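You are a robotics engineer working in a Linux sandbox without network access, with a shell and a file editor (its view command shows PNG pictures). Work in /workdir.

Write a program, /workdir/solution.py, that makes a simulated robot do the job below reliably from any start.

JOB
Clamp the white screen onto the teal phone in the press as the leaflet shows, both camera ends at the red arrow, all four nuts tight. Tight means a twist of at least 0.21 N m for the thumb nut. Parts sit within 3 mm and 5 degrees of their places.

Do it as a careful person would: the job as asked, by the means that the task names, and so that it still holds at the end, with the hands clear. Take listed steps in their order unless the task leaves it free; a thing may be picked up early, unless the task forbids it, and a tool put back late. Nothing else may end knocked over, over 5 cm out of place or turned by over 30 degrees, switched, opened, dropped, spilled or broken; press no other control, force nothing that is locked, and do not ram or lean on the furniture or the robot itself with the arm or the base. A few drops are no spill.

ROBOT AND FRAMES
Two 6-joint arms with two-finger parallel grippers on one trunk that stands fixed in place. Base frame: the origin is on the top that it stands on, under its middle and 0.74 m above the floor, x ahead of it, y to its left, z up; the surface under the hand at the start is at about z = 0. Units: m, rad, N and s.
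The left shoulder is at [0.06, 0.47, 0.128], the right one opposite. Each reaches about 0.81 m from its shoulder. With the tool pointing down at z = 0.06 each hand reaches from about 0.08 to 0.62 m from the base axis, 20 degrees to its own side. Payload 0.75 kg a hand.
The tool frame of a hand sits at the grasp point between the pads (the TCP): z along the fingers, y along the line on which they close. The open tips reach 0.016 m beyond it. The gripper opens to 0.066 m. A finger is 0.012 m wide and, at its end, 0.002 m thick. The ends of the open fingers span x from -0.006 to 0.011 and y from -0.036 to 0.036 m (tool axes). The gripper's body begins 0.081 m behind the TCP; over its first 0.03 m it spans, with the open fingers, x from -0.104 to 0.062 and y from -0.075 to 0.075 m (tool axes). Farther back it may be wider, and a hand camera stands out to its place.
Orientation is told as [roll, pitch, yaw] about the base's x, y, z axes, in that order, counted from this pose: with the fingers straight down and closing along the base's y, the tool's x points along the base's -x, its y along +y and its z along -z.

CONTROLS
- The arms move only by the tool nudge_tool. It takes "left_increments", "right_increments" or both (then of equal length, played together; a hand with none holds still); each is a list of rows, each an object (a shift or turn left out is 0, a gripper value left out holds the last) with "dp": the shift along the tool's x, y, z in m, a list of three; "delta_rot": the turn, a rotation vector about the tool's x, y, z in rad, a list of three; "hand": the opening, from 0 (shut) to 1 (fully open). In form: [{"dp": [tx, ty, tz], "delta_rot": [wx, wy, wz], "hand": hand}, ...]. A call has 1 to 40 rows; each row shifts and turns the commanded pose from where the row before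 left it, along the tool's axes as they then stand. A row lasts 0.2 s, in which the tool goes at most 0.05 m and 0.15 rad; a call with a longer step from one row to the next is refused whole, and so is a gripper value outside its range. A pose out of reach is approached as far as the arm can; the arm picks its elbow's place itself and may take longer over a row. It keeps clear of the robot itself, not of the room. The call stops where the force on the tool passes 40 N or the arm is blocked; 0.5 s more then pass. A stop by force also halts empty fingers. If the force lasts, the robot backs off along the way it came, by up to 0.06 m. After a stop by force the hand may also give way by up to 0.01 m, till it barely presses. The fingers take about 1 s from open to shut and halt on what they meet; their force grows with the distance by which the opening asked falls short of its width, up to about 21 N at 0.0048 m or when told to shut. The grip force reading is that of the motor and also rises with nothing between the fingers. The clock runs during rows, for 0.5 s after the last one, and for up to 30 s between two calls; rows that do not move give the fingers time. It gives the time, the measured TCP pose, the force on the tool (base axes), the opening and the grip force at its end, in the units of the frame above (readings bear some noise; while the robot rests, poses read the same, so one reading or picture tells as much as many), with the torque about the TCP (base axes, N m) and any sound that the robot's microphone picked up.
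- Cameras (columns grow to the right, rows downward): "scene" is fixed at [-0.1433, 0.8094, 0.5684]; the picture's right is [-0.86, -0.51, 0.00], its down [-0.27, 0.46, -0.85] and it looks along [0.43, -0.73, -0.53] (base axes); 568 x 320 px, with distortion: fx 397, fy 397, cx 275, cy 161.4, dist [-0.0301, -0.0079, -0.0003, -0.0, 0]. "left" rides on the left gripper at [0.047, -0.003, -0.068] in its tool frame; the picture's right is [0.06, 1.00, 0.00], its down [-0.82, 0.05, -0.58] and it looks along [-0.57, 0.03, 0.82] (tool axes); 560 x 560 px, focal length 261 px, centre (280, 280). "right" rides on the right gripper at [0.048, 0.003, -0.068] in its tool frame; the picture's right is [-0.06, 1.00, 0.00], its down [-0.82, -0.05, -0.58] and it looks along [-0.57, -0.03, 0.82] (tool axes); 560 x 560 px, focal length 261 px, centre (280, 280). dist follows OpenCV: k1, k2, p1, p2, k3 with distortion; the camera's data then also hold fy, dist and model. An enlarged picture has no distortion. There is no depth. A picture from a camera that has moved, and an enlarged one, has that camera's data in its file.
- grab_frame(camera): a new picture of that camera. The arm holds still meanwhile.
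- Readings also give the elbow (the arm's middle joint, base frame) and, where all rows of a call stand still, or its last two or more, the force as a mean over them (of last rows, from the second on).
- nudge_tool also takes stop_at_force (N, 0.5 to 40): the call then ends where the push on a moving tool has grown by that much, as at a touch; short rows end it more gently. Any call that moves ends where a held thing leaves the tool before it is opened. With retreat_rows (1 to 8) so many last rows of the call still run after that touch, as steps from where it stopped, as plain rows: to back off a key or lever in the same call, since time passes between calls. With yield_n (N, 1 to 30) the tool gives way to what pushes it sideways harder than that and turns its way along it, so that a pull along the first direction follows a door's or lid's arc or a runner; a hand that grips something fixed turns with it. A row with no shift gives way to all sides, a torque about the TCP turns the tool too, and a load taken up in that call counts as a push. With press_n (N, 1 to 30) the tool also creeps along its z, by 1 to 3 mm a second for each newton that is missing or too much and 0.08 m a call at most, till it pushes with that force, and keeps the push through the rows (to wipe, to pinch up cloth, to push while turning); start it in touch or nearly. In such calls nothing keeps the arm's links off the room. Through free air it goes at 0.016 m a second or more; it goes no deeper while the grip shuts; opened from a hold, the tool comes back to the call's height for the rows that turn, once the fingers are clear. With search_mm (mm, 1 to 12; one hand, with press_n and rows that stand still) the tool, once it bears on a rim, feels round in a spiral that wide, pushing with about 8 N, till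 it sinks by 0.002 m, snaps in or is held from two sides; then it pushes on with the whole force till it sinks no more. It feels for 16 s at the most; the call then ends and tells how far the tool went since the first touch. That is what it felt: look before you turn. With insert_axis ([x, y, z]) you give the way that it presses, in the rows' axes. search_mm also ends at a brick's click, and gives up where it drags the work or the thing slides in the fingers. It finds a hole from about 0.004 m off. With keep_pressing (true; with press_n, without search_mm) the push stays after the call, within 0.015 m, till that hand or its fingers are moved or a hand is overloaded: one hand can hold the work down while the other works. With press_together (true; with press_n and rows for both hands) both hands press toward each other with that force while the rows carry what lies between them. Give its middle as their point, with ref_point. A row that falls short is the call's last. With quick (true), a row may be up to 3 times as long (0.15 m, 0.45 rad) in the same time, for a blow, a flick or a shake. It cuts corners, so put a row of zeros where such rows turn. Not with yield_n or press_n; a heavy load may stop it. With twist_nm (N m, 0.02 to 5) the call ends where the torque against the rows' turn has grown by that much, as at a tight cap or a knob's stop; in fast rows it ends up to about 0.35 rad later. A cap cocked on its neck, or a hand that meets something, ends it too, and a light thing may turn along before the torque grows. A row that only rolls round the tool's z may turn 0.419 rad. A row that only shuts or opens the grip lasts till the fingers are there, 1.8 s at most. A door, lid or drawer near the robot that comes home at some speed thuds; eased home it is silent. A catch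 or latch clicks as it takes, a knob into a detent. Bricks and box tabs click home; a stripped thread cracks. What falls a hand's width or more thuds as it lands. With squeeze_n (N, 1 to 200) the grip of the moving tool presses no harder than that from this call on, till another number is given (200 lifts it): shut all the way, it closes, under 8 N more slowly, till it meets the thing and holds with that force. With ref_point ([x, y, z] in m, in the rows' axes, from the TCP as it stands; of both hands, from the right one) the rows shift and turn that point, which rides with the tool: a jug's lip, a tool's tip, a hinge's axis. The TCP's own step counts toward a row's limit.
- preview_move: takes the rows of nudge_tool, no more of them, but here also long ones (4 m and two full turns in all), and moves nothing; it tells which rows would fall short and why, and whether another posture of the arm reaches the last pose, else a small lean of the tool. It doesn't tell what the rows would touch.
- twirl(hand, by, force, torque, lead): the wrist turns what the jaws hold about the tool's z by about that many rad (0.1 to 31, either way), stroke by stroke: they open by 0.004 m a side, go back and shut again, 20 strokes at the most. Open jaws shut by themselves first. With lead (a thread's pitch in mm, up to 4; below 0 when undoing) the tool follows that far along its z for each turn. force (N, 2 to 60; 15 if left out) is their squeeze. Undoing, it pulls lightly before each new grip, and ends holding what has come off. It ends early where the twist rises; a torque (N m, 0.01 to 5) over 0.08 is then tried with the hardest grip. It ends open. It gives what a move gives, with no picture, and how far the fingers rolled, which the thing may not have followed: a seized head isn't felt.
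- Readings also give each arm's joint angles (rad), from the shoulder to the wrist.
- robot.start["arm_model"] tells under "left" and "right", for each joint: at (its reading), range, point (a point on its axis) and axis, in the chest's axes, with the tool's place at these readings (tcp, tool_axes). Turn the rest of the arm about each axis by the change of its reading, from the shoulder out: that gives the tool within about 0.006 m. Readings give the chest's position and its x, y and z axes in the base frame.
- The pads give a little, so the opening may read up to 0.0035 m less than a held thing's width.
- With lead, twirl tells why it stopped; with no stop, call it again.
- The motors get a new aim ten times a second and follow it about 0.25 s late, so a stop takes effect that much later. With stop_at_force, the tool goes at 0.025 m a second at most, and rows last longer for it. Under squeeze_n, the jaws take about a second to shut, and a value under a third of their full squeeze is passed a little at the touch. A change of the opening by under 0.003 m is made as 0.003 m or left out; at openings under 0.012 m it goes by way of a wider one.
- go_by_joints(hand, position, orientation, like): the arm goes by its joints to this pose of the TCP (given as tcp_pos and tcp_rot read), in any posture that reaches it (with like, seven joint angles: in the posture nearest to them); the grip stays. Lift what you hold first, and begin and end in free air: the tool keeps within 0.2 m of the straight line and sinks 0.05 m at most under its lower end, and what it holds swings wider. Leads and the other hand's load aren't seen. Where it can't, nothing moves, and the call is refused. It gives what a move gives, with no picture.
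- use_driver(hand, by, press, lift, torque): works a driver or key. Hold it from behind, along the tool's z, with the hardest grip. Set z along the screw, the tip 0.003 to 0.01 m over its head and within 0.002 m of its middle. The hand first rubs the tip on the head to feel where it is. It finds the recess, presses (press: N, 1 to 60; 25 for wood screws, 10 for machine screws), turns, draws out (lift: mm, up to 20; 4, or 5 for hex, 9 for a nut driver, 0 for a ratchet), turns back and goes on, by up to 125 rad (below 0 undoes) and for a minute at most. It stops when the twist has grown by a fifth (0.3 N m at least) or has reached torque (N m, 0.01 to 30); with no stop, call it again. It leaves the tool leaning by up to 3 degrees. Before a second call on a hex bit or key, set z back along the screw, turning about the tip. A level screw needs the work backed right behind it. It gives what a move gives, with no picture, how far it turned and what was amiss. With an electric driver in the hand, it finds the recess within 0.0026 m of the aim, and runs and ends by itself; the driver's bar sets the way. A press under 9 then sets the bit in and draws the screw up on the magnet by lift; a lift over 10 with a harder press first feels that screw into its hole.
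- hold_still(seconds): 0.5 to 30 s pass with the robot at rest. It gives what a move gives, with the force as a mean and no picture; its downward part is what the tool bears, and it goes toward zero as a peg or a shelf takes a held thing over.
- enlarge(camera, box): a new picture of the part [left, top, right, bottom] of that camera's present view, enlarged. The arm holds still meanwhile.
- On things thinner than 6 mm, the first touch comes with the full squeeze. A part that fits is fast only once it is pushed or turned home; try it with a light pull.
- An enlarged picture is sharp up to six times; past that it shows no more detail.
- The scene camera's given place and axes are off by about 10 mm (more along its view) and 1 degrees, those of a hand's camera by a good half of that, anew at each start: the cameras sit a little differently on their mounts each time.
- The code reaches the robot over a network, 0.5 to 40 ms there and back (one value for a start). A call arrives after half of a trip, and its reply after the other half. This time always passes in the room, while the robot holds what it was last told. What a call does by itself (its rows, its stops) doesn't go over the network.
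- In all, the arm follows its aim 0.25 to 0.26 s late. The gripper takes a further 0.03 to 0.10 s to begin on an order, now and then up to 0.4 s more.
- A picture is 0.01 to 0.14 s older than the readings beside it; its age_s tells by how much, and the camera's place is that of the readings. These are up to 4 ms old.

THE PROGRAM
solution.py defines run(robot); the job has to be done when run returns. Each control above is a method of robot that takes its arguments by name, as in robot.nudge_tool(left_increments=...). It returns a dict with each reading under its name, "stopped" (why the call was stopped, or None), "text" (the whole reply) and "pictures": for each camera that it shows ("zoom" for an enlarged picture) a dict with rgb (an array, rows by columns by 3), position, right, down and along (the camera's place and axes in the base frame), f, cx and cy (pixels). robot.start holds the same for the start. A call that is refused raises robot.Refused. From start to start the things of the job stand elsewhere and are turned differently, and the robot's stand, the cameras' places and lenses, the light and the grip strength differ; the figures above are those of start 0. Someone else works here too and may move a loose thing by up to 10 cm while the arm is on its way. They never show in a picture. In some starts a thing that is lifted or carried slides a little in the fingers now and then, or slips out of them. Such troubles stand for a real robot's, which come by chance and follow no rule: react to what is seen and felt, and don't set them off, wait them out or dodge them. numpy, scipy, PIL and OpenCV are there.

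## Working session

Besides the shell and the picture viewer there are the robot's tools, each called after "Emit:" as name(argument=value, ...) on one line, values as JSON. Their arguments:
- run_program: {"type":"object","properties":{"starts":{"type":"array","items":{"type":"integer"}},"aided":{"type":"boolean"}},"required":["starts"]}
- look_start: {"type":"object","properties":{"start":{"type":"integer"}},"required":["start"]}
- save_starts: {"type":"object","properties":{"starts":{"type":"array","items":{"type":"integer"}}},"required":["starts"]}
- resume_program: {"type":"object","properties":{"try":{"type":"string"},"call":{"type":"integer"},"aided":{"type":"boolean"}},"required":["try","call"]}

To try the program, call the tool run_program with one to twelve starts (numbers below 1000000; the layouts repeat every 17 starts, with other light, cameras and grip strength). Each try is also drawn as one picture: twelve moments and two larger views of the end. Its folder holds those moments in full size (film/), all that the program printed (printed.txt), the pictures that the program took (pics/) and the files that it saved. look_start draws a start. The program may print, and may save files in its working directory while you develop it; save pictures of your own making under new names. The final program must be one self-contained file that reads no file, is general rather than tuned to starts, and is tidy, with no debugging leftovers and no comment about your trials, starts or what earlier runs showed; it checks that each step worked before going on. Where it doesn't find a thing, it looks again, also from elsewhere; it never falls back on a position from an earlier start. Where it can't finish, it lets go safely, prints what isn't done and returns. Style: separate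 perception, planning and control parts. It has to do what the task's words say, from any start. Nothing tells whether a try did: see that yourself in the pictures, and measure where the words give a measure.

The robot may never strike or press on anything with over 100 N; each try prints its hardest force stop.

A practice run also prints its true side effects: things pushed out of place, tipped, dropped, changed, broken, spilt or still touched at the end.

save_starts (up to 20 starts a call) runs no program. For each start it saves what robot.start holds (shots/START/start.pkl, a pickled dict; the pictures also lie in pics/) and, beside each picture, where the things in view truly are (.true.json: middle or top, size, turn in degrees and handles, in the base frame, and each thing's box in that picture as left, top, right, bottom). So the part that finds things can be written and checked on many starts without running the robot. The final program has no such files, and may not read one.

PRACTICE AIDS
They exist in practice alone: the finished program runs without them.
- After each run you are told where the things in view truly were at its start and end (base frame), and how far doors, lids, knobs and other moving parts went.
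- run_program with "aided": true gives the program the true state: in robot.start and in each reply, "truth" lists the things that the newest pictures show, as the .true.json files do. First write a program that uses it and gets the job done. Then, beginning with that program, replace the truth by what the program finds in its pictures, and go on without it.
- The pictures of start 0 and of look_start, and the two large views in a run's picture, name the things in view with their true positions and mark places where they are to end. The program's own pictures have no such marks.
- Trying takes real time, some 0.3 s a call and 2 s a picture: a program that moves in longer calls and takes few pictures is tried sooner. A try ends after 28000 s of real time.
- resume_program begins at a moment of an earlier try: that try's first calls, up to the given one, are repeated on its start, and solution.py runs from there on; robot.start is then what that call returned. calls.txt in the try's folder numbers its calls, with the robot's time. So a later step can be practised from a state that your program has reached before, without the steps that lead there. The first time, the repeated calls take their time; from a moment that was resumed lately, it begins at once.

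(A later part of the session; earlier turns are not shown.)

```bash
cd /workdir; cat src/a_geometry.py src/b_things.py
```

```text
"""Loads the screen press as its leaflet shows and tightens the four thumb nuts.

The file has five parts: geometry, the things of the job, perception, planning and control,
followed by the job itself. Lengths are in millimetres and angles in radians; a pose is a
4 x 4 matrix, and a twist is a shift followed by a rotation vector.
"""
import itertools
from contextlib import suppress
from dataclasses import dataclass

import cv2
import numpy as np
from scipy.spatial import ConvexHull
from scipy.spatial.transform import Rotation

inv = np.linalg.inv
norm = np.linalg.norm


class Trouble(Exception):
    """A step did not work out."""


# ======================================================================================
# Geometry
# ======================================================================================

def rot_y(angle):
    c, s = np.cos(angle), np.sin(angle)
    return np.array([[c, 0, s], [0, 1, 0], [-s, 0, c]])


def rot_z(angle):
    c, s = np.cos(angle), np.sin(angle)
    return np.array([[c, -s, 0], [s, c, 0], [0, 0, 1]])


def pose(position=(0, 0, 0), rotation=None):
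    result = np.eye(4)
    result[:3, 3] = position
    if rotation is not None:
        result[:3, :3] = rotation
    return result


def level_pose(x, y, z=0.0, yaw=0.0):
    return pose((x, y, z), rot_z(yaw))


def from_twist(twist):
    return pose(twist[:3], cv2.Rodrigues(np.asarray(twist[3:], float))[0])


def to_twist(matrix):
    return np.r_[matrix[:3, 3], Rotation.from_matrix(matrix[:3, :3]).as_rotvec()]


def transform(matrix, points):
    return np.asarray(points) @ matrix[:3, :3].T + matrix[:3, 3]


def shifted(matrix, offset):
    return pose(matrix[:3, 3] + offset, matrix[:3, :3])


def raised(matrix, height):
    return shifted(matrix, (0, 0, height))


def yaw_of(matrix):
    return np.arctan2(matrix[1, 0], matrix[0, 0])


def tilt_of(matrix):
    return np.arccos(np.clip(matrix[2, 2], -1, 1))


def levelled(matrix, height=None):
    x, y, z = matrix[:3, 3]
    return level_pose(x, y, z if height is None else height, yaw_of(matrix))


def wrap(angle, period=2 * np.pi):
    return (angle + period / 2) % period - period / 2


def circle(radius, count, centre=(0, 0)):
    angles = np.arange(count) * 2 * np.pi / count
    return np.c_[np.cos(angles), np.sin(angles)] * radius + centre


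def rectangle(x0, x1, y0, y1):
    return np.array([[x1, y1], [x0, y1], [x0, y0], [x1, y0]], float)


def rounded_rectangle(half_x, half_y, radius):
    return np.array([[sx * (half_x - radius) + radius * np.cos(a),
                      sy * (half_y - radius) + radius * np.sin(a)]
                     for k, (sx, sy) in enumerate(CORNERS)
                     for a in np.linspace(k, k + 1, 4) * np.pi / 2])


CORNERS = ((1, 1), (-1, 1), (-1, -1), (1, -1))
FINGERS_DOWN = np.diag([-1.0, 1.0, -1.0])


def tool_axes(yaw, tilt=0.0):
    """The tool pointing down and facing `yaw`, with its tips swung ahead by `tilt`."""
    return rot_z(yaw) @ rot_y(-tilt) @ FINGERS_DOWN


class Linkage:
    """The nominal kinematics of one arm, with the elbow up and the wrist unflipped."""

    UPPER_ARM, ELBOW_BEND, FOREARM, HAND = 305.85, 0.19595, 300.0, 199.7
    LOW = np.array([-3.054, -1.815, 0.035, -3.054, -1.83, -3.054])
    HIGH = np.array([3.054, 1.22, 3.1, 3.054, 2.199, 3.054])

    def __init__(self, shoulder):
        self.shoulder = np.asarray(shoulder, float)

    def points(self, q):
        """The elbow, the wrist centre and the tool's pose."""
        waist = rot_z(q[0])
        forearm = waist @ rot_y(q[1] + q[2])
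        tool = forearm @ rot_z(q[3]) @ rot_y(q[4]) @ rot_z(q[5])
        elbow = self.shoulder + self.UPPER_ARM * (waist @ rot_y(q[1] + self.ELBOW_BEND))[:, 2]
        wrist = elbow + self.FOREARM * forearm[:, 2]
        return elbow, wrist, pose(wrist + self.HAND * tool[:, 2], tool)

    def forward(self, q):
        return self.points(q)[2]

    def inverse(self, tool):
        """The joint angles for a tool pose, or None when it is out of reach."""
        wrist = tool[:3, 3] - self.HAND * tool[:3, 2] - self.shoulder
        a, b = self.UPPER_ARM, self.FOREARM
        cosine = (wrist @ wrist - a * a - b * b) / (2 * a * b)
        if abs(cosine) > 1:
            return None
        bend = np.arccos(cosine)
        waist = np.arctan2(wrist[1], wrist[0])
        lean = (np.arctan2(np.hypot(*wrist[:2]), wrist[2])
                - np.arctan2(b * np.sin(bend), a + b * np.cos(bend)))
        rest = (rot_z(waist) @ rot_y(lean + bend)).T @ tool[:3, :3]
        return np.array([waist, lean - self.ELBOW_BEND, bend + self.ELBOW_BEND,
                         np.arctan2(rest[1, 2], rest[0, 2]), tilt_of(rest),
                         np.arctan2(rest[2, 1], -rest[2, 0])])

    def gravity_torques(self, q):
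        """What the arm's weight puts on the shoulder, elbow and two wrist joints, in N m."""
        elbow, wrist, tool = self.points(q)
        centres = np.array([0.3 * self.shoulder + 0.7 * elbow, 0.45 * elbow + 0.55 * wrist,
                            wrist + 90 * tool[:3, 2]])
        weights = np.outer([0.008, 0.008, 0.009], [0, 0, -1])
        forearm = rot_z(q[0]) @ rot_y(q[1] + q[2])
        joints = ((self.shoulder, forearm[:, 1], 0), (elbow, forearm[:, 1], 1),
                  (wrist, forearm[:, 2], 2), (wrist, (forearm @ rot_z(q[3]))[:, 1], 2))
        return np.array([np.cross(centres[k:] - point, weights[k:]).sum(0) @ axis
                         for point, axis, k in joints])


# ======================================================================================
# The things of the job: what they look like and where they belong
# ======================================================================================

OTHER, TABLE, LIGHT, SLATE, BLACK, BLUE, CYAN, TEAL, RED, YELLOW, HIDDEN = range(11)

BASE_TOP, STUD_TOP, STUD_RADIUS = 17.5, 56.0, 3.95
STUD = np.array([86.1, 46.05])
POCKET, POCKET_DEPTH = np.array([58.35, 25.35]), 5.6
BLOCK_HEIGHT, SLEEVE_HEIGHT, NUT_HEIGHT, PLATE_THICKNESS = 24.0, 21.0, 15.0, 10.0
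PLATE_SEAT, NUT_SEAT, PITCH, REST_HEIGHT = 39.0, 49.0, 1.25, 11.0
ARROW = np.array([(-83, -6), (-83, -2), (-83, 2), (-83, 6), (-87, -3.5), (-87, 0), (-87, 3.5),
                  (-91, 0)])
SHOULDERS = {"left": (60, 470, 128), "right": (60, -470, 128)}


class Shape:
    """A rigid thing as edges, patches of colour and convex solids, in its own frame.

    A `plain` thing is too dark to show any edges but those of its silhouette.
    """

    def __init__(self, plain=False):
        self.plain = plain
        self.edges = np.zeros((0, 6))
        self.patches = np.zeros((0, 3))
        self.colours = np.zeros(0, int)
        self.rods = []
        self.solids = []
        self.corners = np.zeros((0, 3))

    def line(self, start, end, count, margin=0.1):
        start, way = np.array(start, float), np.subtract(end, start)
        points = start + np.outer(np.linspace(margin, 1 - margin, count), way)
        self.edges = np.r_[self.edges, np.c_[points, np.tile(way / norm(way), (count, 1))]]

    def loop(self, outline, z, count, margin=0.15):
        for start, end in zip(outline, np.roll(outline, 1, 0)):
            self.line((*start, z), (*end, z), count, margin)

    def border(self, x0, x1, y0, y1, z, radius, counts):
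        """The straight stretches of a rectangle with rounded corners."""
        for y in (y0, y1):
            self.line((x0 + radius, y, z), (x1 - radius, y, z), counts[0], 0.02)
        for x in (x0, x1):
            self.line((x, y0 + radius, z), (x, y1 - radius, z), counts[1], 0.02)

    def ring(self, radius, z, count, centre=(0, 0)):
        unit = circle(1, count)
        self.edges = np.r_[self.edges, np.c_[unit * radius + centre, np.full(count, z),
                                             -unit[:, 1], unit[:, 0], np.zeros(count)]]

    def rod(self, radius, z0, z1, count, centre=(0, 0)):
        """An upright cylinder, whose two outlines depend on where it is seen from."""
        self.rods.append((np.array(centre, float), radius, np.linspace(z0, z1, count)))

    def paint(self, colour, places, z):
        places = np.reshape(places, (-1, 2))
        self.patches = np.r_[self.patches, np.c_[places, np.full(len(places), z)]]
        self.colours = np.r_[self.colours, np.full(len(places), colour)]

    def solid(self, corners):
        planes = ConvexHull(corners).equations
        self.solids.append(planes[np.unique(planes.round(5), axis=0, return_index=True)[1]])
        self.corners = np.r_[self.corners, corners]

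    def prism(self, outline, z0, z1):
        self.solid([(*point, z) for point in outline for z in (z0, z1)])

    def edges_from(self, eye):
        if self.plain:
            rays = self.edges[:, :3] - eye
            aside = np.cross(rays, self.edges[:, 3:])
            aside *= 0.05 / norm(aside, axis=1, keepdims=True)
            one, other = (self.hides(eye, eye + 2 * (rays + way), 0) for way in (aside, -aside))
            return self.edges[one != other]
        rows = [self.edges]
        for centre, radius, heights in self.rods:
            way = eye[:2] - centre
            half = np.arccos(radius / max(norm(way), radius))
            for angle in np.arctan2(way[1], way[0]) + np.array([half, -half]):
                x, y = centre + radius * np.array([np.cos(angle), np.sin(angle)])
                rows.append([(x, y, z, 0, 0, 1) for z in heights])
        return np.vstack(rows)

    def hides(self, eye, points, margin):
        """Which points the solids, grown by `margin`, hide from the eye."""
        hidden = np.zeros(len(points), bool)
        for planes in self.solids:
            near = planes[:, :3] @ eye + planes[:, 3] - margin
            far = points @ planes[:, :3].T + planes[:, 3] - margin
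            cut = near / np.where(abs(near - far) < 1e-9, 1e-9, near - far)
            enter = np.where((near > 0) & (far <= 0), cut, 0).max(1)
            leave = np.where((near <= 0) & (far > 0), cut, 1).min(1)
            hidden |= (enter < leave) & ~((near > 0) & (far > 0)).any(1)
        return hidden

    def distance(self, points):
        """A lower bound on each point's distance from the solids, negative inside."""
        return np.min([(points @ planes[:, :3].T + planes[:, 3]).max(1)
                       for planes in self.solids], axis=0)


def grid(xs, ys):
    return np.array(list(itertools.product(xs, ys)), float)


def stud_shape():
    shape = Shape()
    shape.ring(3.0, STUD_TOP, 20)
    shape.rod(STUD_RADIUS, STUD_TOP - 8, STUD_TOP - 1.5, 8)
    shape.prism(circle(STUD_RADIUS, 12), BASE_TOP, STUD_TOP - 1)
    return shape


def base_shape():
    shape = Shape()
    shape.border(-102, 102, -64, 64, BASE_TOP, 7, (36, 22))
    half = 12.35
    inner, outer = POCKET - half, POCKET + half
    for corner in CORNERS:
        pocket = rectangle(-half, half, -half, half) + POCKET * corner
        shape.loop(pocket, BASE_TOP, 6)
        shape.loop(pocket, BASE_TOP - POCKET_DEPTH, 4, 0.2)
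        shape.rod(STUD_RADIUS, BASE_TOP + 5, STUD_TOP - 4, 6, STUD * corner)
        shape.ring(3.0, STUD_TOP, 8, STUD * corner)
        shape.prism(circle(STUD_RADIUS, 8, STUD * corner), BASE_TOP, STUD_TOP - 1)
    shape.loop([(-98.7, 0), (-79.85, 13.65), (-79.85, -13.65)], BASE_TOP, 7)
    shape.prism(rounded_rectangle(102, 64, 7), 0, BASE_TOP - POCKET_DEPTH)
    for strip in ((-102, 102, outer[1], 64), (-102, 102, -64, -outer[1]),
                  (-102, 102, -inner[1], inner[1]), (-102, -outer[0], -64, 64),
                  (outer[0], 102, -64, 64), (-inner[0], inner[0], -64, 64)):
        shape.prism(rectangle(*strip), 0, BASE_TOP)
    shape.paint(SLATE, grid(np.linspace(-68, 68, 7), (-59, -43, 0, 43, 59)), BASE_TOP)
    shape.paint(SLATE, grid((-96, -78, 78, 96), (-28, 28)), BASE_TOP)
    shape.paint(SLATE, grid((80, 88, 96), (-6, 6)), BASE_TOP)
    shape.paint(RED, ARROW, BASE_TOP)
    return shape


def block_shape():
    shape = Shape()
    half, wall, lip, foot = 12.0, 3.95, 6.35, 0.7
    top, floor, bevel = BLOCK_HEIGHT, 5.55, BLOCK_HEIGHT - 2.4
    shape.loop([(half, half), (-half, half), (-half, lip), (lip, lip), (lip, -half),
                (half, -half)], top, 6)
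    for z in (bevel, floor):
        shape.line((-half, wall, z), (wall, wall, z), 6)
        shape.line((wall, -half, z), (wall, wall, z), 6)
    shape.line((-half, -half, floor), (wall, -half, floor), 6)
    shape.line((-half, -half, floor), (-half, wall, floor), 6)
    for x, y, z0, z1 in ((half, half, foot, top), (-half, half, foot, top),
                         (half, -half, foot, top), (-half, wall, floor, bevel),
                         (wall, -half, floor, bevel)):
        shape.line((x, y, z0), (x, y, z1), 6, 0.15)
    shape.line((-half, -half, foot), (-half, -half, floor), 2, 0.3)
    shape.loop(rectangle(-half, half, -half, half), foot, 7)
    shape.prism(rectangle(-half, half, -half, half), 0, floor)
    profile = ((half, 0), (half, top), (lip, top), (wall, bevel), (wall, 0))
    shape.solid([(u, side, z) for u, z in profile for side in (-half, half)])
    shape.solid([(side, u, z) for u, z in profile for side in (-half, half)])
    shape.paint(BLUE, [(9, t) for t in (-9, -3, 3, 9)] + [(t, 9) for t in (-9, -3, 3)], top)
    shape.paint(BLUE, grid((-9, -4, 1), (-9, -4, 1)), floor)
    for z in (4, 12, 20):
        shape.paint(BLUE, [(half, -8), (half, 8), (-8, half), (8, half), (-half, 8),
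                           (8, -half)], z)
    return shape


def sleeve_shape():
    shape = Shape()
    for z in (0, SLEEVE_HEIGHT):
        shape.ring(8.95, z, 30)
        shape.ring(4.5, z, 18)
        shape.paint(LIGHT, circle(6.7, 10), z)
        shape.paint(BLACK, circle(0.8, 3), z)
    shape.rod(8.95, 2, SLEEVE_HEIGHT - 2, 9)
    shape.prism(circle(8.95, 30), 0, SLEEVE_HEIGHT)
    return shape


def nut_shape():
    shape = Shape()
    for z in (4.93, NUT_HEIGHT):
        shape.loop(circle(14, 12), z, 4, 0.2)
    shape.ring(4.29, NUT_HEIGHT, 18)
    shape.prism(circle(14, 12), 4.93, NUT_HEIGHT)
    shape.prism(circle(7, 12), 0, 4.93)
    shape.paint(YELLOW, np.r_[circle(11.5, 12), circle(7, 6)], NUT_HEIGHT)
    return shape


def plate_shape():
    shape = Shape()
    top = PLATE_THICKNESS
    shape.border(-100, 100, -60, 60, top - 0.7, 3, (36, 22))
    for corner in CORNERS:
        shape.ring(4.9, top, 12, STUD * corner)
    shape.prism(rectangle(-100, 100, -60, 60), 0, top - 0.7)
    shape.prism(rectangle(-28, 28, -10, 10), top, 40)
    shape.prism(circle(14, 8), top, top + 4)
    shape.paint(LIGHT, grid(np.linspace(-70, 70, 6), (-54, -34, 34, 54)), top)
    shape.paint(LIGHT, grid((-94, -74, -54, 54, 74, 94), (-22, 0, 22)), top)
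    shape.paint(BLACK, grid(np.linspace(-18, 18, 6), (-2, 2)), 40)
    return shape


def closed_press_shape():
    """What is to be seen of the press once its plate is on."""
    shape = Shape()
    top = PLATE_SEAT + PLATE_THICKNESS
    shape.border(-100, 100, -60, 60, top - 0.7, 3, (30, 18))
    shape.border(-102, 102, -64, 64, BASE_TOP, 7, (30, 18))
    shape.prism(rectangle(-100, 100, -60, 60), PLATE_SEAT, top - 0.7)
    shape.prism(rounded_rectangle(102, 64, 7), 0, BASE_TOP)
    for corner in CORNERS:
        shape.ring(3.0, STUD_TOP, 10, STUD * corner)
        shape.rod(STUD_RADIUS, top + 1, STUD_TOP - 2, 4, STUD * corner)
    shape.paint(LIGHT, grid(np.linspace(-60, 60, 6), (-54, -34, 34, 54)), top)
    return shape


def flat_shape(thickness, colour=None):
    shape = Shape()
    shape.border(-62, 62, -29, 29, thickness, 7.3, (24, 14))
    shape.border(-62, 62, -29, 29, 0, 7.3, (12, 7))
    shape.prism(rounded_rectangle(62, 29, 7.3), 0, thickness)
    if colour is not None:
        shape.paint(colour, grid(np.linspace(-57, 57, 9), (-25, -9, 9, 25)), thickness)
    return shape


def phone_shape():
    top = 6.5
    shape = flat_shape(top)
    shape.border(-23.5, 44.7, -22.6, 11.5, top, 3, (14, 8))
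    shape.line((-52.3, -20, top), (-52.3, 20, top), 8)
    shape.line((-28, 22.7, top), (44, 22.7, top), 12)
    shape.paint(BLACK, grid(np.linspace(-19, 40, 6), (-18, -6, 7)), top)
    shape.paint(TEAL, grid((-44, -37, -30), (-17, -6, 6, 17)), top)
    shape.paint(YELLOW, grid((53,), (-11, -6, 0, 5, 10)), top)
    return shape


def bezel_shape():
    top = 2.0
    shape = Shape(plain=True)
    for z in (0, top):
        shape.border(-62, 62, -29, 29, z, 7.3, (20, 12))
        shape.border(-59, 59, -26, 26, z, 5, (20, 12))
    for strip in ((-58, 58, 26, 29), (-58, 58, -29, -26), (59, 62, -25, 25),
                  (-62, -59, -25, 25)):
        shape.prism(rectangle(*strip), 0, top)
    shape.paint(BLACK, grid(np.linspace(-52, 52, 10), (-27.5, 27.5)), top)
    shape.paint(BLACK, grid((-60.5, 60.5), np.linspace(-19, 19, 6)), top)
    return shape


def screen_shape():
    top = 3.0
    shape = flat_shape(top)
    shape.border(-48, 52, -26, 26, top, 2, (18, 12))
    shape.paint(BLACK, grid(np.linspace(-26, 46, 4), (-16, 16)), top)
    shape.paint(LIGHT, grid((57,), np.linspace(-20, 20, 7)), top)
    shape.paint(LIGHT, grid((-50.5, -59), (-20, -10, 10, 20)), top)
    shape.paint(RED, grid((-44, -38), (15, 22)), top)
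    return shape


def leaflet_shape():
    """An A3 board that leans back, with its origin in the middle of its lower edge."""
    def face(across, up):
        return np.array([up * np.sin(0.475), 210 - across, up * np.cos(0.475)])
    shape = Shape()
    for across in (0, 420):
        shape.line(face(across, 0), face(across, 298), 24, 0.03)
    for up in (0, 298):
        shape.line(face(0, up), face(420, up), 36, 0.03)
    margin = np.r_[grid(range(10, 420, 25), (10,)), grid((8, 412), range(30, 290, 40))]
    for colour, spots in ((LIGHT, margin), (RED, grid((248, 260, 272), (224, 230))),
                          (YELLOW, grid((246, 258, 270), (143, 150))),
                          (YELLOW, grid((348, 360, 372), (127, 133)))):
        for spot in spots:
            shape.paint(colour, face(*spot)[:2], face(*spot)[2])
    shape.paint(TABLE, grid((-12,), range(-200, 201, 25)), 0)
    shape.solid([face(across, up) + (depth, 0, 0) for across, up in grid((0, 420), (0, 298))
                 for depth in (0, 5)] + [(170, 210, 0), (170, -210, 0)])
    return shape


def stand_shape():
    """The robot's own post and the feet of its arms."""
    shape = Shape()
    shape.prism(circle(55, 12), 0, 700)
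    for shoulder in SHOULDERS.values():
        for radius, height in ((108, 22), (78, 100), (62, 170)):
            shape.prism(circle(radius, 12, shoulder[:2]), 0, height)
    return shape


FINGER_TIP, PAD_CENTRE = 16.13, 2.3


def finger_corners(gap, side):
    """The corners of one finger's hull in the tool frame, from the tip backward."""
    sections = ((0, -2.54, 7.13, 0, 2.25), (38, -16.3, 14.8, 3.85, 18.7),
                (75, -30, 32, 7.6, 28))
    return np.array([(x, side * (gap / 2 + y), FINGER_TIP - back)
                     for back, x0, x1, y0, y1 in sections for x in (x0, x1) for y in (y0, y1)])


def fingers_shape(gap):
    """The outlines that the two fingers show to their hand's camera."""
    shape = Shape()
    for side in (1, -1):
        mirror, shift = np.array([1, side, 1]), np.array([0, gap / 2, FINGER_TIP])
        back, front, outer = shift + [[-2.54, 0.02, 0], [7.13, 0.08, 0], [7.13, 2.245, 0]]
        for start, end, count in ((back, back + 52 * np.array([-0.363, 0.101, -1]), 20),
                                  (back, front, 8),
                                  (outer, outer + 37 * np.array([0.202, 0.434, -1]), 16)):
            shape.line(start * mirror, end * mirror, count)
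        for depth in (2, 6, 10, 14):
            shape.paint(BLACK, [(x, side * (gap / 2 + 0.1 * depth)) for x in (0, 5)],
                        FINGER_TIP - depth)
    return shape


@dataclass(eq=False)
class Kind:
    """One sort of thing.

    `period` is the turn after which it looks the same (0 for a round thing), `anchor` a point
    on its top with the colour seen there, and `rest` the height of what it lies on at first.
    """
    name: str
    shape: Shape
    period: float = 0.0
    anchor: tuple = None
    rest: float = 0.0

    def __post_init__(self):
        corners = self.shape.corners
        self.radius = norm(corners[:, :2], axis=1).max()
        self.height = corners[:, 2].max()
        self.middle = np.array([0, 0, self.height / 2])
        step = np.clip(self.radius / 8, 5, 12)
        span = np.arange(-self.radius - 12, self.radius + 12, step)
        spots = np.c_[grid(span, span), np.ones(len(span) ** 2)]
        spots = spots[abs(self.shape.distance(spots + self.middle * (self.radius < 30)) - 10) < 4]
        self.surroundings = spots[::1 + len(spots) // 40]
        self.outline = np.r_[corners, self.shape.edges[::2, :3]]

    def spin(self, shift, most=0.12):
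        """The turn about its own axis that moves its rim by `shift`, if that can be seen."""
        return min(most, shift / self.radius) if self.period else 0.0


TURN = 2 * np.pi
STAND = Kind("robot's stand", stand_shape())
LEAFLET = Kind("leaflet", leaflet_shape())
BASE = Kind("press base", base_shape(), TURN, ((0, 0, BASE_TOP), SLATE))
BLOCK = Kind("corner block", block_shape(), TURN, ((0, 0, 12), BLUE))
PAD = Kind("silicone pad", flat_shape(4.0, RED), TURN / 2, ((0, 0, 4), RED), REST_HEIGHT)
PHONE = Kind("phone", phone_shape(), TURN, ((-37, 0, 6.5), TEAL), REST_HEIGHT)
BEZEL = Kind("bezel", bezel_shape(), TURN / 2, ((0, 27.5, 2), BLACK), REST_HEIGHT)
SCREEN = Kind("screen", screen_shape(), TURN, ((-41, 18, 3), RED), REST_HEIGHT)
CUSHION = Kind("cushion", flat_shape(6.0, YELLOW), TURN / 2, ((0, 0, 6), YELLOW), REST_HEIGHT)
SLEEVE = Kind("sleeve", sleeve_shape(), 0.0, ((6.7, 0, SLEEVE_HEIGHT), LIGHT))
PLATE = Kind("pressure plate", plate_shape(), TURN / 2, ((0, 0, 40), BLACK))
NUT = Kind("thumb nut", nut_shape(), TURN / 12, ((9, 0, NUT_HEIGHT), YELLOW))
CLOSED_PRESS, STUD_END = closed_press_shape(), stud_shape()
FLATS = (PAD, PHONE, BEZEL, SCREEN, CUSHION)
SMALL = (BLOCK, NUT, SLEEVE)


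def seats_of(kind):
    """Where the things of a kind belong, in the press's frame, whose arrow points along -x."""
    if kind is BLOCK:
        return [level_pose(*POCKET * corner, BASE_TOP - POCKET_DEPTH, k * TURN / 4)
                for k, corner in enumerate(CORNERS)]
    if kind in FLATS:
        return [level_pose(0, 0, BASE_TOP + sum(flat.height for flat in FLATS[:FLATS.index(kind)]))]
    if kind is PLATE:
        return [level_pose(0, 0, PLATE_SEAT)]
    height = BASE_TOP if kind is SLEEVE else NUT_SEAT
    return [level_pose(*STUD * corner, height) for corner in CORNERS]
```

```bash
cd /workdir; cat src/f_control.py
```

```text
# ======================================================================================
# Control
# ======================================================================================

def tool_reading(reply, side):
    turn = Rotation.from_euler("xyz", reply[side + "_tcp_rot"]).as_matrix()
    return pose(1000 * np.array(reply[side + "_tcp_pos"]), turn @ FINGERS_DOWN)


def camera_reading(picture):
    left, _, right = np.linalg.svd(np.c_[picture["right"], picture["down"], picture["along"]])
    return pose(1000 * np.array(picture["position"]), left @ right)


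class Stopped(Trouble):
    """A move ended early."""


class Arm:
    """Moves one arm to true poses in spite of the friction in its soft joints.

    A joint comes to rest short of its aim by its friction band, so each is aimed that much
    beyond its goal. The robot takes only steps from its last aim, which it does not report;
    `aim` is the estimate of that, with the variance `doubt` for each joint.
    """

    BANDS = np.array([0.003, 0.007, 0.008, 0.003, 0.004, 0.005])
    BANDS_PER_LOAD = np.array([0, 0.0015, 0, 0, 0, 0])

    def __init__(self, robot, side, calibration):
        self.robot, self.side, self.calibration = robot, side, calibration
        self.linkage = calibration.linkages[side]
        self.reply = self.q = self.gap = self.aim = self.doubt = None
        self.read(robot.start)
        self.take_aim_as_reached()

    def read(self, reply):
        self.reply = reply
        self.q = self.linkage.inverse(tool_reading(reply, self.side))
        self.gap = 1000 * reply[self.side + "_finger_gap"]

    def take_aim_as_reached(self):
        self.aim, self.doubt = self.linkage.forward(self.q), np.full(6, 0.01 ** 2)

    def tool(self):
        return self.calibration.tool(self.side, self.q)

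    def lead(self):
        return self.linkage.inverse(self.aim) - self.q

    def joints(self, tool):
        q = self.calibration.joints(self.side, tool)
        if q is None:
            raise Trouble(f"a pose is out of the {self.side} arm's reach")
        return q

    def send(self, rows, **options):
        for first in range(0, len(rows), 40):
            self.read(self.robot.nudge_tool(**{self.side + "_increments": rows[first:first + 40]},
                                            **options))
            if self.reply["stopped"] or "out of reach" in self.reply["text"]:
                self.take_aim_as_reached()
                raise Stopped(self.reply["stopped"] or "the arm fell short")

    def rows_to(self, q):
        """The rows that take the aim straight to these joint angles."""
        aim = self.linkage.forward(q)
        shift, turn = aim[:3, 3] - self.aim[:3, 3], to_twist(inv(self.aim) @ aim)[3:]
        count = int(np.ceil(max(norm(shift) / 48, norm(turn) / 0.145, 1)))
        axes = [self.aim[:3, :3] @ cv2.Rodrigues(turn * k / count)[0] for k in range(count)]
        self.aim = aim
        return [{"dp": (shift @ axis / count / 1000).tolist(), "delta_rot": (turn / count).tolist()}
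                for axis in axes]

    def follow(self, path, gap=None, touching=False, **options):
        """Passes through these joint angles and comes to rest at the last."""
        bands = self.BANDS + self.BANDS_PER_LOAD * abs(self.linkage.gravity_torques(path[-1])[0])
        ways = path[-1] - np.array([*path[::-1], self.q])
        heading = np.array([way[np.argmax(abs(way) > 2 * band) or -1]
                            for way, band in zip(ways.T, bands)])
        moving, start = abs(heading) > 0.001, self.q
        lead = np.where(moving, bands * np.sign(heading), self.lead())
        rows = [row for q in path for row in self.rows_to(q + lead)] + [{}]
        if gap is not None:
            rows[0]["hand"] = gap / WIDE_OPEN
        self.send(rows, **options)
        if not touching:
            slid = moving & (abs(self.q - start) > 0.004)
            self.doubt += (0.00015 * norm(ways[-1] * (10, 20, 20, 10, 10, 10)) + 0.001) ** 2
            gain = np.where(slid, self.doubt / (self.doubt + (0.0012 + 0.2 * bands) ** 2), 0)
            likely = (self.lead() - gain * (self.lead() - lead)).clip(-1.8 * bands, 1.8 * bands)
            self.aim, self.doubt = self.linkage.forward(self.q + likely), self.doubt * (1 - gain)

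    def glide(self, tool, step=12.0, **options):
        """Goes straight to a pose, by about `step` for each row."""
        start = self.tool()
        shift, turn = (tool - start)[:3, 3], to_twist(inv(start) @ tool)[3:]
        count = int(np.ceil(max(norm(shift) / step, norm(turn) / 0.1, 1)))
        self.follow([self.joints(shifted(start @ from_twist(np.r_[0, 0, 0, share * turn]), share * shift))
                     for share in np.linspace(0, 1, count + 1)[1:]], **options)

    def approach(self, tool, tolerance):
        """Comes down to a pose from above, anew while it ends farther off to a side than that."""
        for attempt in range(4):
            if attempt or norm((self.tool() - tool)[:2, 3]) > 4:
                self.glide(raised(tool, 8))
            self.glide(tool, 4.0)
            if norm((self.tool() - tool)[:2, 3]) < tolerance * (1 + attempt / 5):
                return

    def haul(self, tools):
        """Takes the hand through these poses against a load, aiming farther ahead while it lags."""
        ahead = np.zeros(3)
        for tool in (*tools, *[tools[-1]] * 12):
            self.follow([self.joints(shifted(tool, ahead))], touching=True)
            lag = (tool - self.tool())[:3, 3]
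            if tool is tools[-1] and norm(lag[:2]) < 2:
                return
            ahead += lag * min(0.5, 4 / norm(lag))

    def roll(self, angle, pitch=0.0, **options):
        """Turns the last joint alone, and follows a thread of this pitch along its axis."""
        angle = np.clip(self.q[5] + angle, -2.95, 2.95) - self.q[5]
        count, sink = int(abs(angle) / 0.4) + 1, pitch * angle / TURN
        self.aim = self.aim @ level_pose(0, 0, sink, angle)
        row = {"dp": [0, 0, sink / count / 1000], "delta_rot": [0, 0, angle / count]}
        self.send([row] * count + [{}], **options)

    def twist(self):
        """The torque with which the last joint turns the hand on, in N m."""
        return -tool_reading(self.reply, self.side)[:3, 2] @ self.reply[self.side + "_ft_torque"]

    def lift(self, height, step=12.0, **options):
        """Goes straight up by that much, or as far as the arm reaches."""
        for share in (1, 0.8, 0.6, 0.4):
            tool = raised(self.tool(), share * height)
            q = self.calibration.joints(self.side, tool)
            if q is not None and q[2] > Linkage.ELBOW_BEND + 0.2:
                return self.glide(tool, step, **options)
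        raise Trouble(f"the {self.side} arm cannot lift its hand")

    def feel_in(self, width, force):
        """Feels in a spiral for the opening under what the hand holds; True if it sank in."""
        down = (self.tool()[:3, :3].T @ (0, 0, -1)).tolist()
        try:
            self.send([{}] * 3, press_n=force, search_mm=width, insert_axis=down)
        except Stopped as stop:
            return "sank" in str(stop)
        self.take_aim_as_reached()
        return False

    def relax(self):
        """Takes the strain out of the joints, so that the hand stops leaning on what it holds."""
        self.send(self.rows_to(self.q) + [{}])

    def set_gap(self, gap, **options):
        self.send([{"hand": float(np.clip(gap / WIDE_OPEN, 0, 1))}, {}], **options)

    def picture(self, box=None):
        """A view from the hand's camera at rest, enlarged to a box of pixels if one is given."""
        self.send([{}])
        if box is None:
            picture = self.robot.grab_frame(camera=self.side)["pictures"][self.side]
        else:
            picture = self.robot.enlarge(camera=self.side, box=box)["pictures"]["zoom"]
        return View(picture, self.side, self.q, self.gap)
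```

```bash
cd /workdir; cat src/g_job.py
```

```text
# ======================================================================================
# The job
# ======================================================================================

OUTLOOKS = ((15, 360, 250, -5), (50, 380, 250, 0), (78, 330, 250, -10), (70, 160, 220, -20),
            (10, 160, 220, -20))
# Readings of the wrist's twist, which hold up to 0.07 N m of the joint's own friction.
SNUG, TIGHT, TIGHT_AIM = 0.18, 0.31, 0.40
PARKED = (-5, 250, 220, 0)
PRESS_VIEWS = ((230, 0.0, 0.0), (210, 1.3, 0.0), (210, 2.4, 0.1), (250, 0.0, 0.4),
               (210, -1.3, 0.0), (210, -2.4, 0.1), (190, 0.5, 0.2))


class Job:
    def __init__(self, robot):
        start = robot.start
        self.lenses = {side: start["pictures"][side] for side in SHOULDERS}
        self.calibration = Calibration(
            {side: Linkage(shoulder) for side, shoulder in SHOULDERS.items()},
            {side: inv(tool_reading(start, side)) @ camera_reading(lens)
             for side, lens in self.lenses.items()})
        self.world = World(self.calibration)
        self.planner = Planner(self.world)
        self.arms = {side: Arm(robot, side, self.calibration) for side in SHOULDERS}
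        self.parked = set()
        self.arm = self.arms["left"]
        self.snug, self.tight = set(), set()

    # ---- Getting about and looking ----------------------------------------------------

    def use(self, side):
        """Makes this arm the working one, and takes the other out of its way."""
        for other in self.arms:
            if other != side:
                self.park(other)
        self.arm = self.arms[side]
        self.parked.discard(side)
        return self.arm

    def park(self, side):
        if side not in self.parked:
            self.arm = self.arms[side]
            self.travel(self.planner.outlook(side, *PARKED))
            self.parked.add(side)

    def travel(self, q, gap=None):
        arm = self.arm
        path = self.planner.route(arm.side, arm.q, q, max(arm.gap, gap or 0))
        if path is None:
            raise Trouble(f"the {arm.side} arm has no clear way")
        arm.follow(path, gap=gap)

    def look(self, points=None):
        """A view, enlarged about these points of the base frame if any are given."""
        arm, box = self.arm, None
        if points is not None:
            lens = self.lenses[arm.side]
            seen = transform(inv(arm.tool() @ self.calibration.mount(arm.side)), points)
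            pixels = seen[:, :2] / seen[:, 2:].clip(10) * lens["f"] + (lens["cx"], lens["cy"])
            full = lens["rgb"].shape[0]
            size = int(max(np.ptp(pixels, axis=0).max() + 40, full / 4))
            if size < 0.85 * full:
                corner = (pixels.min(0) + pixels.max(0) - size) / 2
                left, top = corner.clip(0, full - size).astype(int).tolist()
                box = [left, top, left + size, top + size]
        return self.world.prepare(arm.picture(box))

    def views_of(self, target, viewpoints=PRESS_VIEWS):
        """Takes the working arm round a point, and yields a view from each side."""
        for viewpoint in viewpoints:
            q = self.planner.viewpoint(self.arm.side, target, *viewpoint)
            if q is not None:
                self.travel(q, WIDE_OPEN)
                yield self.look()

    def views_of_press(self):
        return self.views_of(transform(self.calibration.press(), BASE.middle))

    def survey(self):
        """Calibrates both arms against the press, and maps the table."""
        world, views = self.world, []
        for side in self.arms:
            arm, own = self.use(side), []
            for outlook in OUTLOOKS:
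                self.travel(self.planner.outlook(side, *outlook))
                own.append(arm.picture())
            world.table_colours[side] = table_colour_of(
                own, [self.calibration.camera(view) for view in own])
            for view in own[:3]:
                world.learn_mount(view)
            views += [world.prepare(view) for view in own]
        if not world.find_press(views):
            raise Trouble("the press is not to be seen")
        for view in [view for view in views if world.sight_press(view) is None]:
            world.sight_press(view)
        world.find_arrow(views)
        world.find_leaflet(views)
        for side in reversed(self.arms):
            self.use(side)
            for view in self.views_of_press():
                world.sight_press(view)
                views.append(view)
        if not world.find_arrow(views):
            raise Trouble("the press's red arrow is not to be seen")
        world.find_leaflet(views)
        for kind in (PLATE, *FLATS, *SMALL):
            world.scan(views, kind)

    def search(self, kind, near):
        """Looks all over the table for a thing of this kind, beginning near a point."""
        spots = np.r_[[near], grid((60, 220, 380, 540), range(-560, 561, 160))]
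        for spot in spots[np.argsort(norm(spots - near, axis=1))]:
            self.use("left" if spot[1] > 0 else "right")
            for view in self.views_of(np.r_[spot, 0], PRESS_VIEWS[:1]):
                for other in {kind, *SMALL}:
                    self.world.scan([view], other)
            if self.world.loose(kind):
                return
        raise Trouble(f"no {kind.name} is to be seen")

    def check_press(self):
        """Finds the press again after work that may have shifted it."""
        self.calibration.loosen_press(2, 0.012)
        for view in self.views_of_press():
            before = self.calibration.press()
            if self.world.sight_press(view) is not None:
                note("check press", error(self.calibration.press(), before), truth("base"))
                return
            self.calibration.loosen_press(5, 0.04)
        raise Trouble("the press is no longer to be seen")

    def drag_press(self, side, grasp, places):
        """Takes the bare press by a stud and draws it through these poses."""
        arm = self.use(side)
        self.travel(arm.joints(raised(places[0] @ grasp, 45)), STUD_OPEN)
        arm.glide(self.press_from_here() @ grasp, 6.0)
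        arm.set_gap(0, squeeze_n=200)
        with suppress(Stopped):
            arm.haul([place @ grasp for place in places[1:]])
        arm.relax()
        arm.set_gap(STUD_OPEN)
        self.calibration.loosen_press(4, 0.07, min(
            places, key=lambda place: norm((place @ grasp - arm.tool())[:2, 3])))
        arm.lift(45)
        self.check_press()

    def draw_in_press(self):
        """Slides the press a little toward the arms while one of its studs is hard to reach."""
        home = self.calibration.press()
        for _ in range(3):
            plan = self.planner.stretch(self.calibration.press()) > EASY_REACH and self.planner.drag(home)
            note("stretch", self.planner.stretch(self.calibration.press()), error(self.calibration.press(), home), plan and (plan[0], len(plan[2])))
            if not plan:
                return
            self.drag_press(*plan)

    # ---- Taking and putting -----------------------------------------------------------

    def take(self, plan):
        """Picks the plan's part up; False if it turned out to lie elsewhere."""
        arm, world, part = self.arm, self.world, plan.part
        kind, grip, planned = part.kind, GRIPS[part.kind], part.place
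        rise = rise_over(part.place)
        self.travel(arm.joints(raised(part.place @ plan.grasp, rise)), WIDE_OPEN)
        view = self.look()
        for other in {kind, *SMALL}:
            world.scan([view], other)
        change = to_twist(inv(planned) @ part.place)
        if part not in world.parts or norm(change[:2]) > 12 or abs(change[5]) > 0.3:
            return False
        if self.planner.clearance(part.place @ plan.grasp, grip.width + grip.spare, [part]) < 0:
            return False
        ready = min(kind.height - grip.tips + 10, rise)
        arm.glide(raised(part.place @ plan.grasp, ready))
        before = part.place
        if not world.sight_loose(self.look(transform(part.place, kind.outline)), part):
            world.parts.remove(part)
            arm.lift(rise - ready + 10)
            return False
        if abs(yaw_of(inv(before) @ part.place)) > 0.3:
            arm.lift(rise - ready + 10)
            return False
        target = part.place @ plan.grasp
        arm.set_gap(grip.width + grip.spare)
        if norm((arm.tool() - target)[:2, 3]) > 2.0:
            arm.glide(raised(target, ready - 5))
        arm.glide(target, 6.0)
        if (arm.tool() - target)[2, 3] > 2.2:
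            arm.glide(target, 6.0)
        note("take", kind.name, "at", part.place[:3, 3], "err", error(arm.tool(), target))
        hold = inv(arm.tool()) @ part.place
        arm.set_gap(0, squeeze_n=grip.squeeze)
        if not self.grips(kind):
            raise Trouble(f"the fingers did not close on the {kind.name}")
        hold[1, 3] = inv(plan.grasp)[1, 3]
        part.hold = hold
        arm.lift(rise)
        self.check_hold()
        return True

    def grips(self, kind):
        return -5 < self.arm.gap - GRIPS[kind].width < 2.5

    def check_hold(self):
        """Measures how the carried part sits in the fingers."""
        part = self.world.carried()
        before = part.hold
        around = transform(self.arm.tool() @ part.hold, part.kind.outline)
        if not self.grips(part.kind) or not any(self.world.sight_held(self.look(points))
                                                for points in (around, None)):
            raise Trouble(f"the {part.kind.name} is not as it should be in the fingers")
        note("hold", error(part.hold, before), "gap", self.arm.gap, "SLID" if norm((part.hold - before)[:3, 3]) > 2 else "")

    def release(self):
        part = self.world.carried()
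        self.arm.relax()
        self.arm.set_gap(GRIPS[part.kind].width + 7)
        part.hold = None

    def put_down(self, goal):
        """Sets the carried part down on the table."""
        arm, part = self.arm, self.world.carried()
        rise = rise_over(goal)
        self.travel(arm.joints(raised(goal @ inv(part.hold), rise)))
        with suppress(Trouble):
            self.check_hold()
        target = goal @ inv(part.hold)
        arm.glide(raised(target, 12))
        arm.glide(raised(target, -1), 4.0, touching=True)
        part.place = levelled(arm.tool() @ part.hold, 0)
        self.release()
        arm.lift(rise)

    # ---- Fitting ----------------------------------------------------------------------

    def press_from_here(self):
        press = self.world.sight_press(self.look())
        note("press", press is not None and error(press, self.calibration.press()))
        return self.calibration.press() if press is None else press

    def line_up(self, seat):
        """Brings the carried part close over its seat; returns the tool's pose with it seated."""
        arm, part = self.arm, self.world.carried()
        kind, grip = part.kind, GRIPS[part.kind]
        press, entry = self.calibration.press(), max(grip.entry, -grip.tips)
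        self.travel(arm.joints(raised(press @ seat @ inv(part.hold), rise_over(seat))))
        self.check_hold()
        if kind is not PLATE:
            press = self.press_from_here()
        hover = raised(press @ seat @ inv(part.hold), entry + 11)
        if kind is NUT:
            arm.glide(hover @ pose((-15, 0, 0)))
            seen = self.world.sight_stud(self.look(transform(press @ seat, kind.outline)), seat)
            note("stud", seen is not None and error(seen, press))
            press = press if seen is None else seen
        elif kind is not PLATE:
            arm.glide(hover)
            press = self.press_from_here()
        self.check_hold()
        target = press @ seat @ inv(part.hold)
        room = self.planner.clearance(raised(target, max(0, 1 - grip.tips)), arm.gap)
        note("ready", error(arm.tool(), target), "room", room)
        if room < -1.5:
            raise Trouble(f"as the {kind.name} is held, the fingers do not fit into the press")
        arm.approach(raised(target, entry + 4), 1.0)
        note("above", error(arm.tool(), target))
        return target

    def lay_in(self, seat):
        """Lowers a flat part between the blocks until the fingertips meet what lies under it."""
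        arm, part = self.arm, self.world.carried()
        target = self.line_up(seat)
        tips = transform(target, finger_corners(arm.gap, 1))[:, 2].min()
        arm.glide(raised(target, max(transform(self.calibration.press(), seat[:3, 3])[2] - tips, 0) + 0.5),
                  4.0, touching=True)
        note("down", error(arm.tool(), target))

    def slide_in(self, seat):
        """Lowers a block into its pocket, or a sleeve or the plate onto the studs."""
        arm, kind = self.arm, self.world.carried().kind
        entry = GRIPS[kind].entry

        def height():
            return (arm.tool() - target)[2, 3]
        for _ in range(3):
            target = self.line_up(seat)
            arm.glide(raised(target, entry - 9), 3.0, touching=True)
            note("try", error(arm.tool(), target))
            if height() < entry - 2.5 or arm.feel_in(3, 6):
                note("in", error(arm.tool(), target))
                if height() > 1.5:
                    arm.glide(raised(target, -1), 4.0, touching=True)
                note("down", error(arm.tool(), target))
                return
            arm.lift(entry + 14 - height())
        raise Trouble(f"the {kind.name} does not go into its seat")

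    def fit(self, seat):
        """Puts the carried part into its seat, and sees to it that it lies there."""
        part = self.world.carried()
        (self.lay_in if part.kind in FLATS else self.slide_in)(seat)
        self.release()
        part.seat = seat
        self.calibration.loosen_press(0.5, 0.004)
        self.arm.lift(rise_over(seat))
        self.settle(part)

    def inspections(self, part):
        """Yields a fitted part's pose in the frame of its seat, as one view after another has it."""
        world, kind = self.world, part.kind
        here = [] if kind is PLATE else [self.look()]
        for view in itertools.islice(itertools.chain(here, self.views_of_press()), 4):
            press = self.calibration.press() if kind is PLATE else world.sight_press(view)
            if press is None:
                self.calibration.loosen_press(3, 0.03)
                continue
            seat = press @ part.seat
            sighting = world.sight(view, kind, [seat], spread(1, 1, 0.015, kind.spin(1)), [part])
            if sighting is None or sighting.support < 0.8:
                heights = np.linspace(0, GRIPS[kind].entry, 3)
                sighting = best_of([sighting, world.sight(
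                    view, kind, [raised(seat, height) for height in heights],
                    spread(2.5, 2.5, min(0.15, 5 / kind.radius), kind.spin(3)), [part])])
            note("RESULT", kind.name, show(sighting), sighting and error(sighting.place, seat))
            if sighting:
                yield inv(seat) @ sighting.place

    def settle(self, part):
        """Pushes a fitted part home where it stands proud; one that is out of its seat is loose."""
        kind, grip = part.kind, GRIPS[part.kind]
        spots = np.c_[grip.pushes, np.full(len(grip.pushes), PLATE_THICKNESS if kind is PLATE else kind.height)]
        for pushes in range(4):
            offset = None
            for offset in itertools.islice(self.inspections(part), 2):
                proud = (transform(offset, spots) - spots)[:, 2]
                astray = norm(offset[:2, 3]) > 2.8 or kind.period and abs(yaw_of(offset)) > 0.08
                if not astray and proud.max() < (7 if kind is SLEEVE else 2.2):
                    return
            if offset is None:
                self.world.parts.remove(part)
                raise Trouble(f"the {kind.name} is not to be seen in its seat")
            place = self.world.place_of(part) @ offset
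            if astray or pushes == 3 or kind is SLEEVE or kind is PLATE and proud.min() > grip.entry - 4:
                break
            self.push(transform(place, spots[proud.argmax()]), proud.max(), part)
        part.place, part.seat = settled(place), None
        raise Trouble(f"the {kind.name} is not in its seat")

    def push(self, point, depth, part):
        """Pushes a point of a part down with the shut fingertips."""
        choice = self.planner.push(point, [part])
        if choice is None:
            return
        arm, tool = self.use(choice[0]), choice[1]
        note("PUSH", point, depth)
        self.travel(arm.joints(raised(tool, 45)), 0)
        arm.glide(raised(tool, 5))
        arm.glide(raised(tool, -depth - (14 if part.kind is PLATE else 6)), 3.0, touching=True)
        note("pushed", error(arm.tool(), tool))
        arm.glide(raised(tool, 45))
        arm.set_gap(WIDE_OPEN)

    # ---- The nuts ---------------------------------------------------------------------

    def start_nut(self, seat):
        """Sets the carried nut on its stud and turns it until the thread holds it."""
        arm, nut, press = self.arm, self.world.carried(), self.calibration.press()
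        turning = self.planner.turning(arm.side, raised(press @ seat, GRIPS[NUT].entry))
        if turning is None:
            raise Trouble("the hand has no room to turn the nut")
        tool, low, high = turning
        seat = level_pose(*seat[:3, 3], yaw_of(inv(press) @ tool @ level_pose(0, 0, 0, low) @ nut.hold))
        for _ in range(3):
            target = self.line_up(seat)
            if norm(nut.hold[:2, 3]) > 2.8 or tilt_of(nut.hold) < np.pi - 0.06:
                raise Trouble("the nut sits askew in the fingers")
            arm.glide(raised(target, GRIPS[NUT].entry - 5), 3.0, touching=True)
            note("down", error(arm.tool(), target))
            nut.seat = raised(seat, GRIPS[NUT].entry)
            arm.roll(high - arm.q[5])
            arm.glide(raised(arm.tool(), 5), 3.0, touching=True)
            self.check_hold()
            height = (arm.tool() @ nut.hold - press @ seat)[2, 3]
            note("started", height, truth("nut", arm.tool()[:3, 3]))
            if height < GRIPS[NUT].entry + 0.8:
                nut.place = levelled(arm.tool() @ nut.hold)
                return self.release()
            nut.seat = None
            arm.lift(12)
        raise Trouble("the nut does not take the thread")

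    def straddle(self, nut, stroke):
        """Sets the open fingers round a nut on its stud, with room for a stroke if there is any.

        A snug nut is taken with the middle of the pads, any other on the hand's axis. Returns
        the angle by which the hand can then turn.
        """
        arm, world = self.arm, self.world
        arm.set_gap(NUT_OPEN)
        turning = self.planner.turning(arm.side, world.place_of(nut))
        if turning is None:
            raise Trouble("the hand has no room to turn the nut")
        _, low, high = turning
        start = max(low, min(arm.q[5], high - stroke))
        astray = (nut.place - arm.tool())[:3, 3] * (1, 1, 0)
        if norm(astray) > 4:
            arm.glide(shifted(arm.tool(), astray), 4.0)
        arm.roll(start - arm.q[5])
        setback = pose((-PAD_CENTRE, 0, 1) if nut in self.snug else (0, 0, 0))
        for _ in range(4):
            if not any(world.sight_nut(self.look(points), nut)
                       for points in (transform(nut.place, NUT.outline), None)):
                raise Trouble("the nut is not to be seen on its stud")
            target = min((nut.place @ grasp @ setback for grasp in grasps(NUT, 0)),
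                         key=lambda tool: abs(arm.joints(tool)[5] - start - 0.1))
            miss = (arm.tool() - target)[:3, 3]
            note("nut", "z %.2f" % nut.place[2, 3], miss, truth("nut", nut.place[:3, 3]))
            if norm(miss[:2]) < 1.5 and -1.8 < miss[2] < 2.0:
                break
            arm.glide(target, 4.0)
            arm.relax()
        arm.roll(arm.joints(target)[5] - arm.q[5])
        return high - arm.q[5]

    def tighten(self, room):
        """Turns the gripped nut on in steps until it is tight or the pads slip on it.

        Returns the highest twist that lasted over two steps.
        """
        arm = self.arm
        end, step, narrowest, twists, most = arm.q[5] + room, 0.04, arm.gap, [0.0], 0.0
        while arm.q[5] < end and most < TIGHT_AIM and arm.gap < narrowest + 0.75:
            arm.roll(step, PITCH)
            if not self.grips(NUT):
                raise Trouble("the nut has slipped from the fingers")
            twists.append(arm.twist())
            most, narrowest = max(most, np.mean(twists[-2:])), min(narrowest, arm.gap)
            step = 0.035 if twists[-1] > SNUG else min(1.5 * step, 0.13)
            if most > SNUG:
                end = min(end, arm.q[5] + 1.0)
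            note("twist %.2f idle 0 q6 %.3f gap %.1f" % (twists[-1], arm.q[5], arm.gap), truth("nut", arm.tool()[:3, 3]))
        return most

    def fasten(self, nut):
        """Spins a started nut down with a light grip, and tightens it with the hardest."""
        arm = self.arm

        def free_turn():
            return 0 if nut in self.snug else max(nut.seat[2, 3] - NUT_SEAT - 0.6, 0) / PITCH * TURN
        for _ in range(20):
            room = self.straddle(nut, 2.0 if nut in self.snug else free_turn() + 3.5)
            spinning = free_turn() > 1
            arm.set_gap(0, squeeze_n=11 if spinning else 200)
            if not self.grips(NUT):
                raise Trouble("the fingers did not close on the nut")
            if spinning:
                with suppress(Stopped):
                    arm.roll(min(room, free_turn()), PITCH, twist_nm=0.1)
                continue
            twist = self.tighten(room)
            arm.relax()
            note("TWIST", twist)
            if twist > SNUG:
                self.snug.add(nut)
            if twist >= TIGHT:
                self.tight.add(nut)
                arm.set_gap(NUT_OPEN)
                arm.lift(25)
                return self.check_press()
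        raise Trouble("the nut does not get tight")

    def go_to_nut(self, nut):
        """Brings an open hand down round a nut on its stud."""
        for _ in range(2):
            place = self.world.place_of(nut)
            side = self.planner.turner(place)
            if side is None:
                raise Trouble("no arm has room to turn the nut")
            arm = self.use(side)
            tool, low, high = self.planner.turning(side, place)
            tool = tool @ level_pose(0, 0, 0, max(low, min(0, high - 3.5)))
            self.travel(arm.joints(raised(tool, 25)), NUT_OPEN + 6)
            if self.world.sight_nut(self.look(transform(place, NUT.outline)), nut):
                arm.glide(shifted(tool, (nut.place - place)[:3, 3]), 6.0)
                return arm.relax()
            self.check_press()
        self.world.parts.remove(nut)
        raise Trouble("a nut is missing from its stud")

    # ---- The order of work ------------------------------------------------------------

    def let_go(self):
        """Sets down what the working hand carries, if it can, and lifts the open hand clear."""
        arm, part = self.arm, self.world.carried()
        if part and part.seat is None and arm.gap > 3:
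            with suppress(Trouble):
                arm.lift(max(TRAVEL_HEIGHT + 25 - (arm.tool() @ part.hold)[2, 3], 5))
                goal = self.planner.resting_place(arm.side, part, arm.tool())
                if goal is not None:
                    return self.put_down(goal)
        if part:
            part.hold = None
            if part.seat is None:
                self.world.parts.remove(part)
        with suppress(Trouble):
            arm.set_gap(arm.gap + 8)
            arm.lift(max(130 - arm.tool()[2, 3], 10))

    def fit_one(self, kind, seats):
        """Brings one thing of a kind to one of these seats, or a step nearer to that."""
        if not self.world.loose(kind):
            self.search(kind, self.arm.tool()[:2, 3])
        plan = self.planner.fitting(self.world.loose(kind), seats)
        if plan is None:
            raise Trouble(f"no arm can bring a {kind.name} to its seat")
        note("PLAN", kind.name, plan.side, "cost %.2f" % plan.cost, "tilt %.0f" % np.degrees(np.pi - tilt_of(plan.grasp)), "seat" if plan.seat is not None else "table", plan.goal[:2, 3])
        self.planner.failures.append((plan.side, plan.part.place @ plan.grasp))
        self.use(plan.side)
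        if kind is PLATE and plan.seat is not None and not overlaps(kind, plan.part.place, plan.goal):
            self.travel(self.arm.joints(raised(plan.goal @ plan.grasp, 45)), WIDE_OPEN)
            self.calibration.loosen_press(2, 0.01)
            self.press_from_here()
        if self.take(plan):
            if plan.seat is None:
                self.put_down(plan.goal)
            elif kind is NUT:
                self.start_nut(plan.seat)
                self.fasten(plan.part)
            else:
                self.fit(plan.seat)
            checkpoint(self)
        self.planner.failures.pop()

    def advance_nuts(self):
        """Does the next thing that the nuts need."""
        world, press = self.world, self.calibration.press()
        slack = [nut for nut in world.fitted(NUT) if nut not in self.tight]
        seats = [seat for seat in world.free_seats(NUT) if self.planner.turner(press @ seat)]
        if slack:
            self.go_to_nut(slack[0])
            self.fasten(slack[0])
        elif seats:
            self.fit_one(NUT, seats)
        else:
            raise Trouble("a stud is out of both arms' reach")

    def persist(self, step, done, tries):
        """Repeats a step until its work is done, recovering from what goes wrong on the way."""
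        misses = 0
        for _ in range(tries):
            if done():
                return
            try:
                step()
                misses = 0
            except Trouble as trouble:
                note("TROUBLE", trouble)
                misses += 1
                if misses == 6:
                    raise
                self.let_go()
        if not done():
            raise Trouble("the work does not get on")

    def work(self):
        world = self.world
        if not world.has_press:
            self.survey()
            checkpoint(self)
        if not world.fitted():
            self.draw_in_press()
        for kind in (BLOCK, *FLATS, SLEEVE, PLATE):
            self.persist(lambda: self.fit_one(kind, world.free_seats(kind)),
                         lambda: not world.free_seats(kind), 8 + 4 * len(seats_of(kind)))
        for _ in range(2):
            self.tight = set()
            self.persist(self.advance_nuts, lambda: len(self.tight) == 4, 26)
        for side in self.arms:
            self.park(side)
        note("DONE")


def run(robot):
    Job(robot).work()
```

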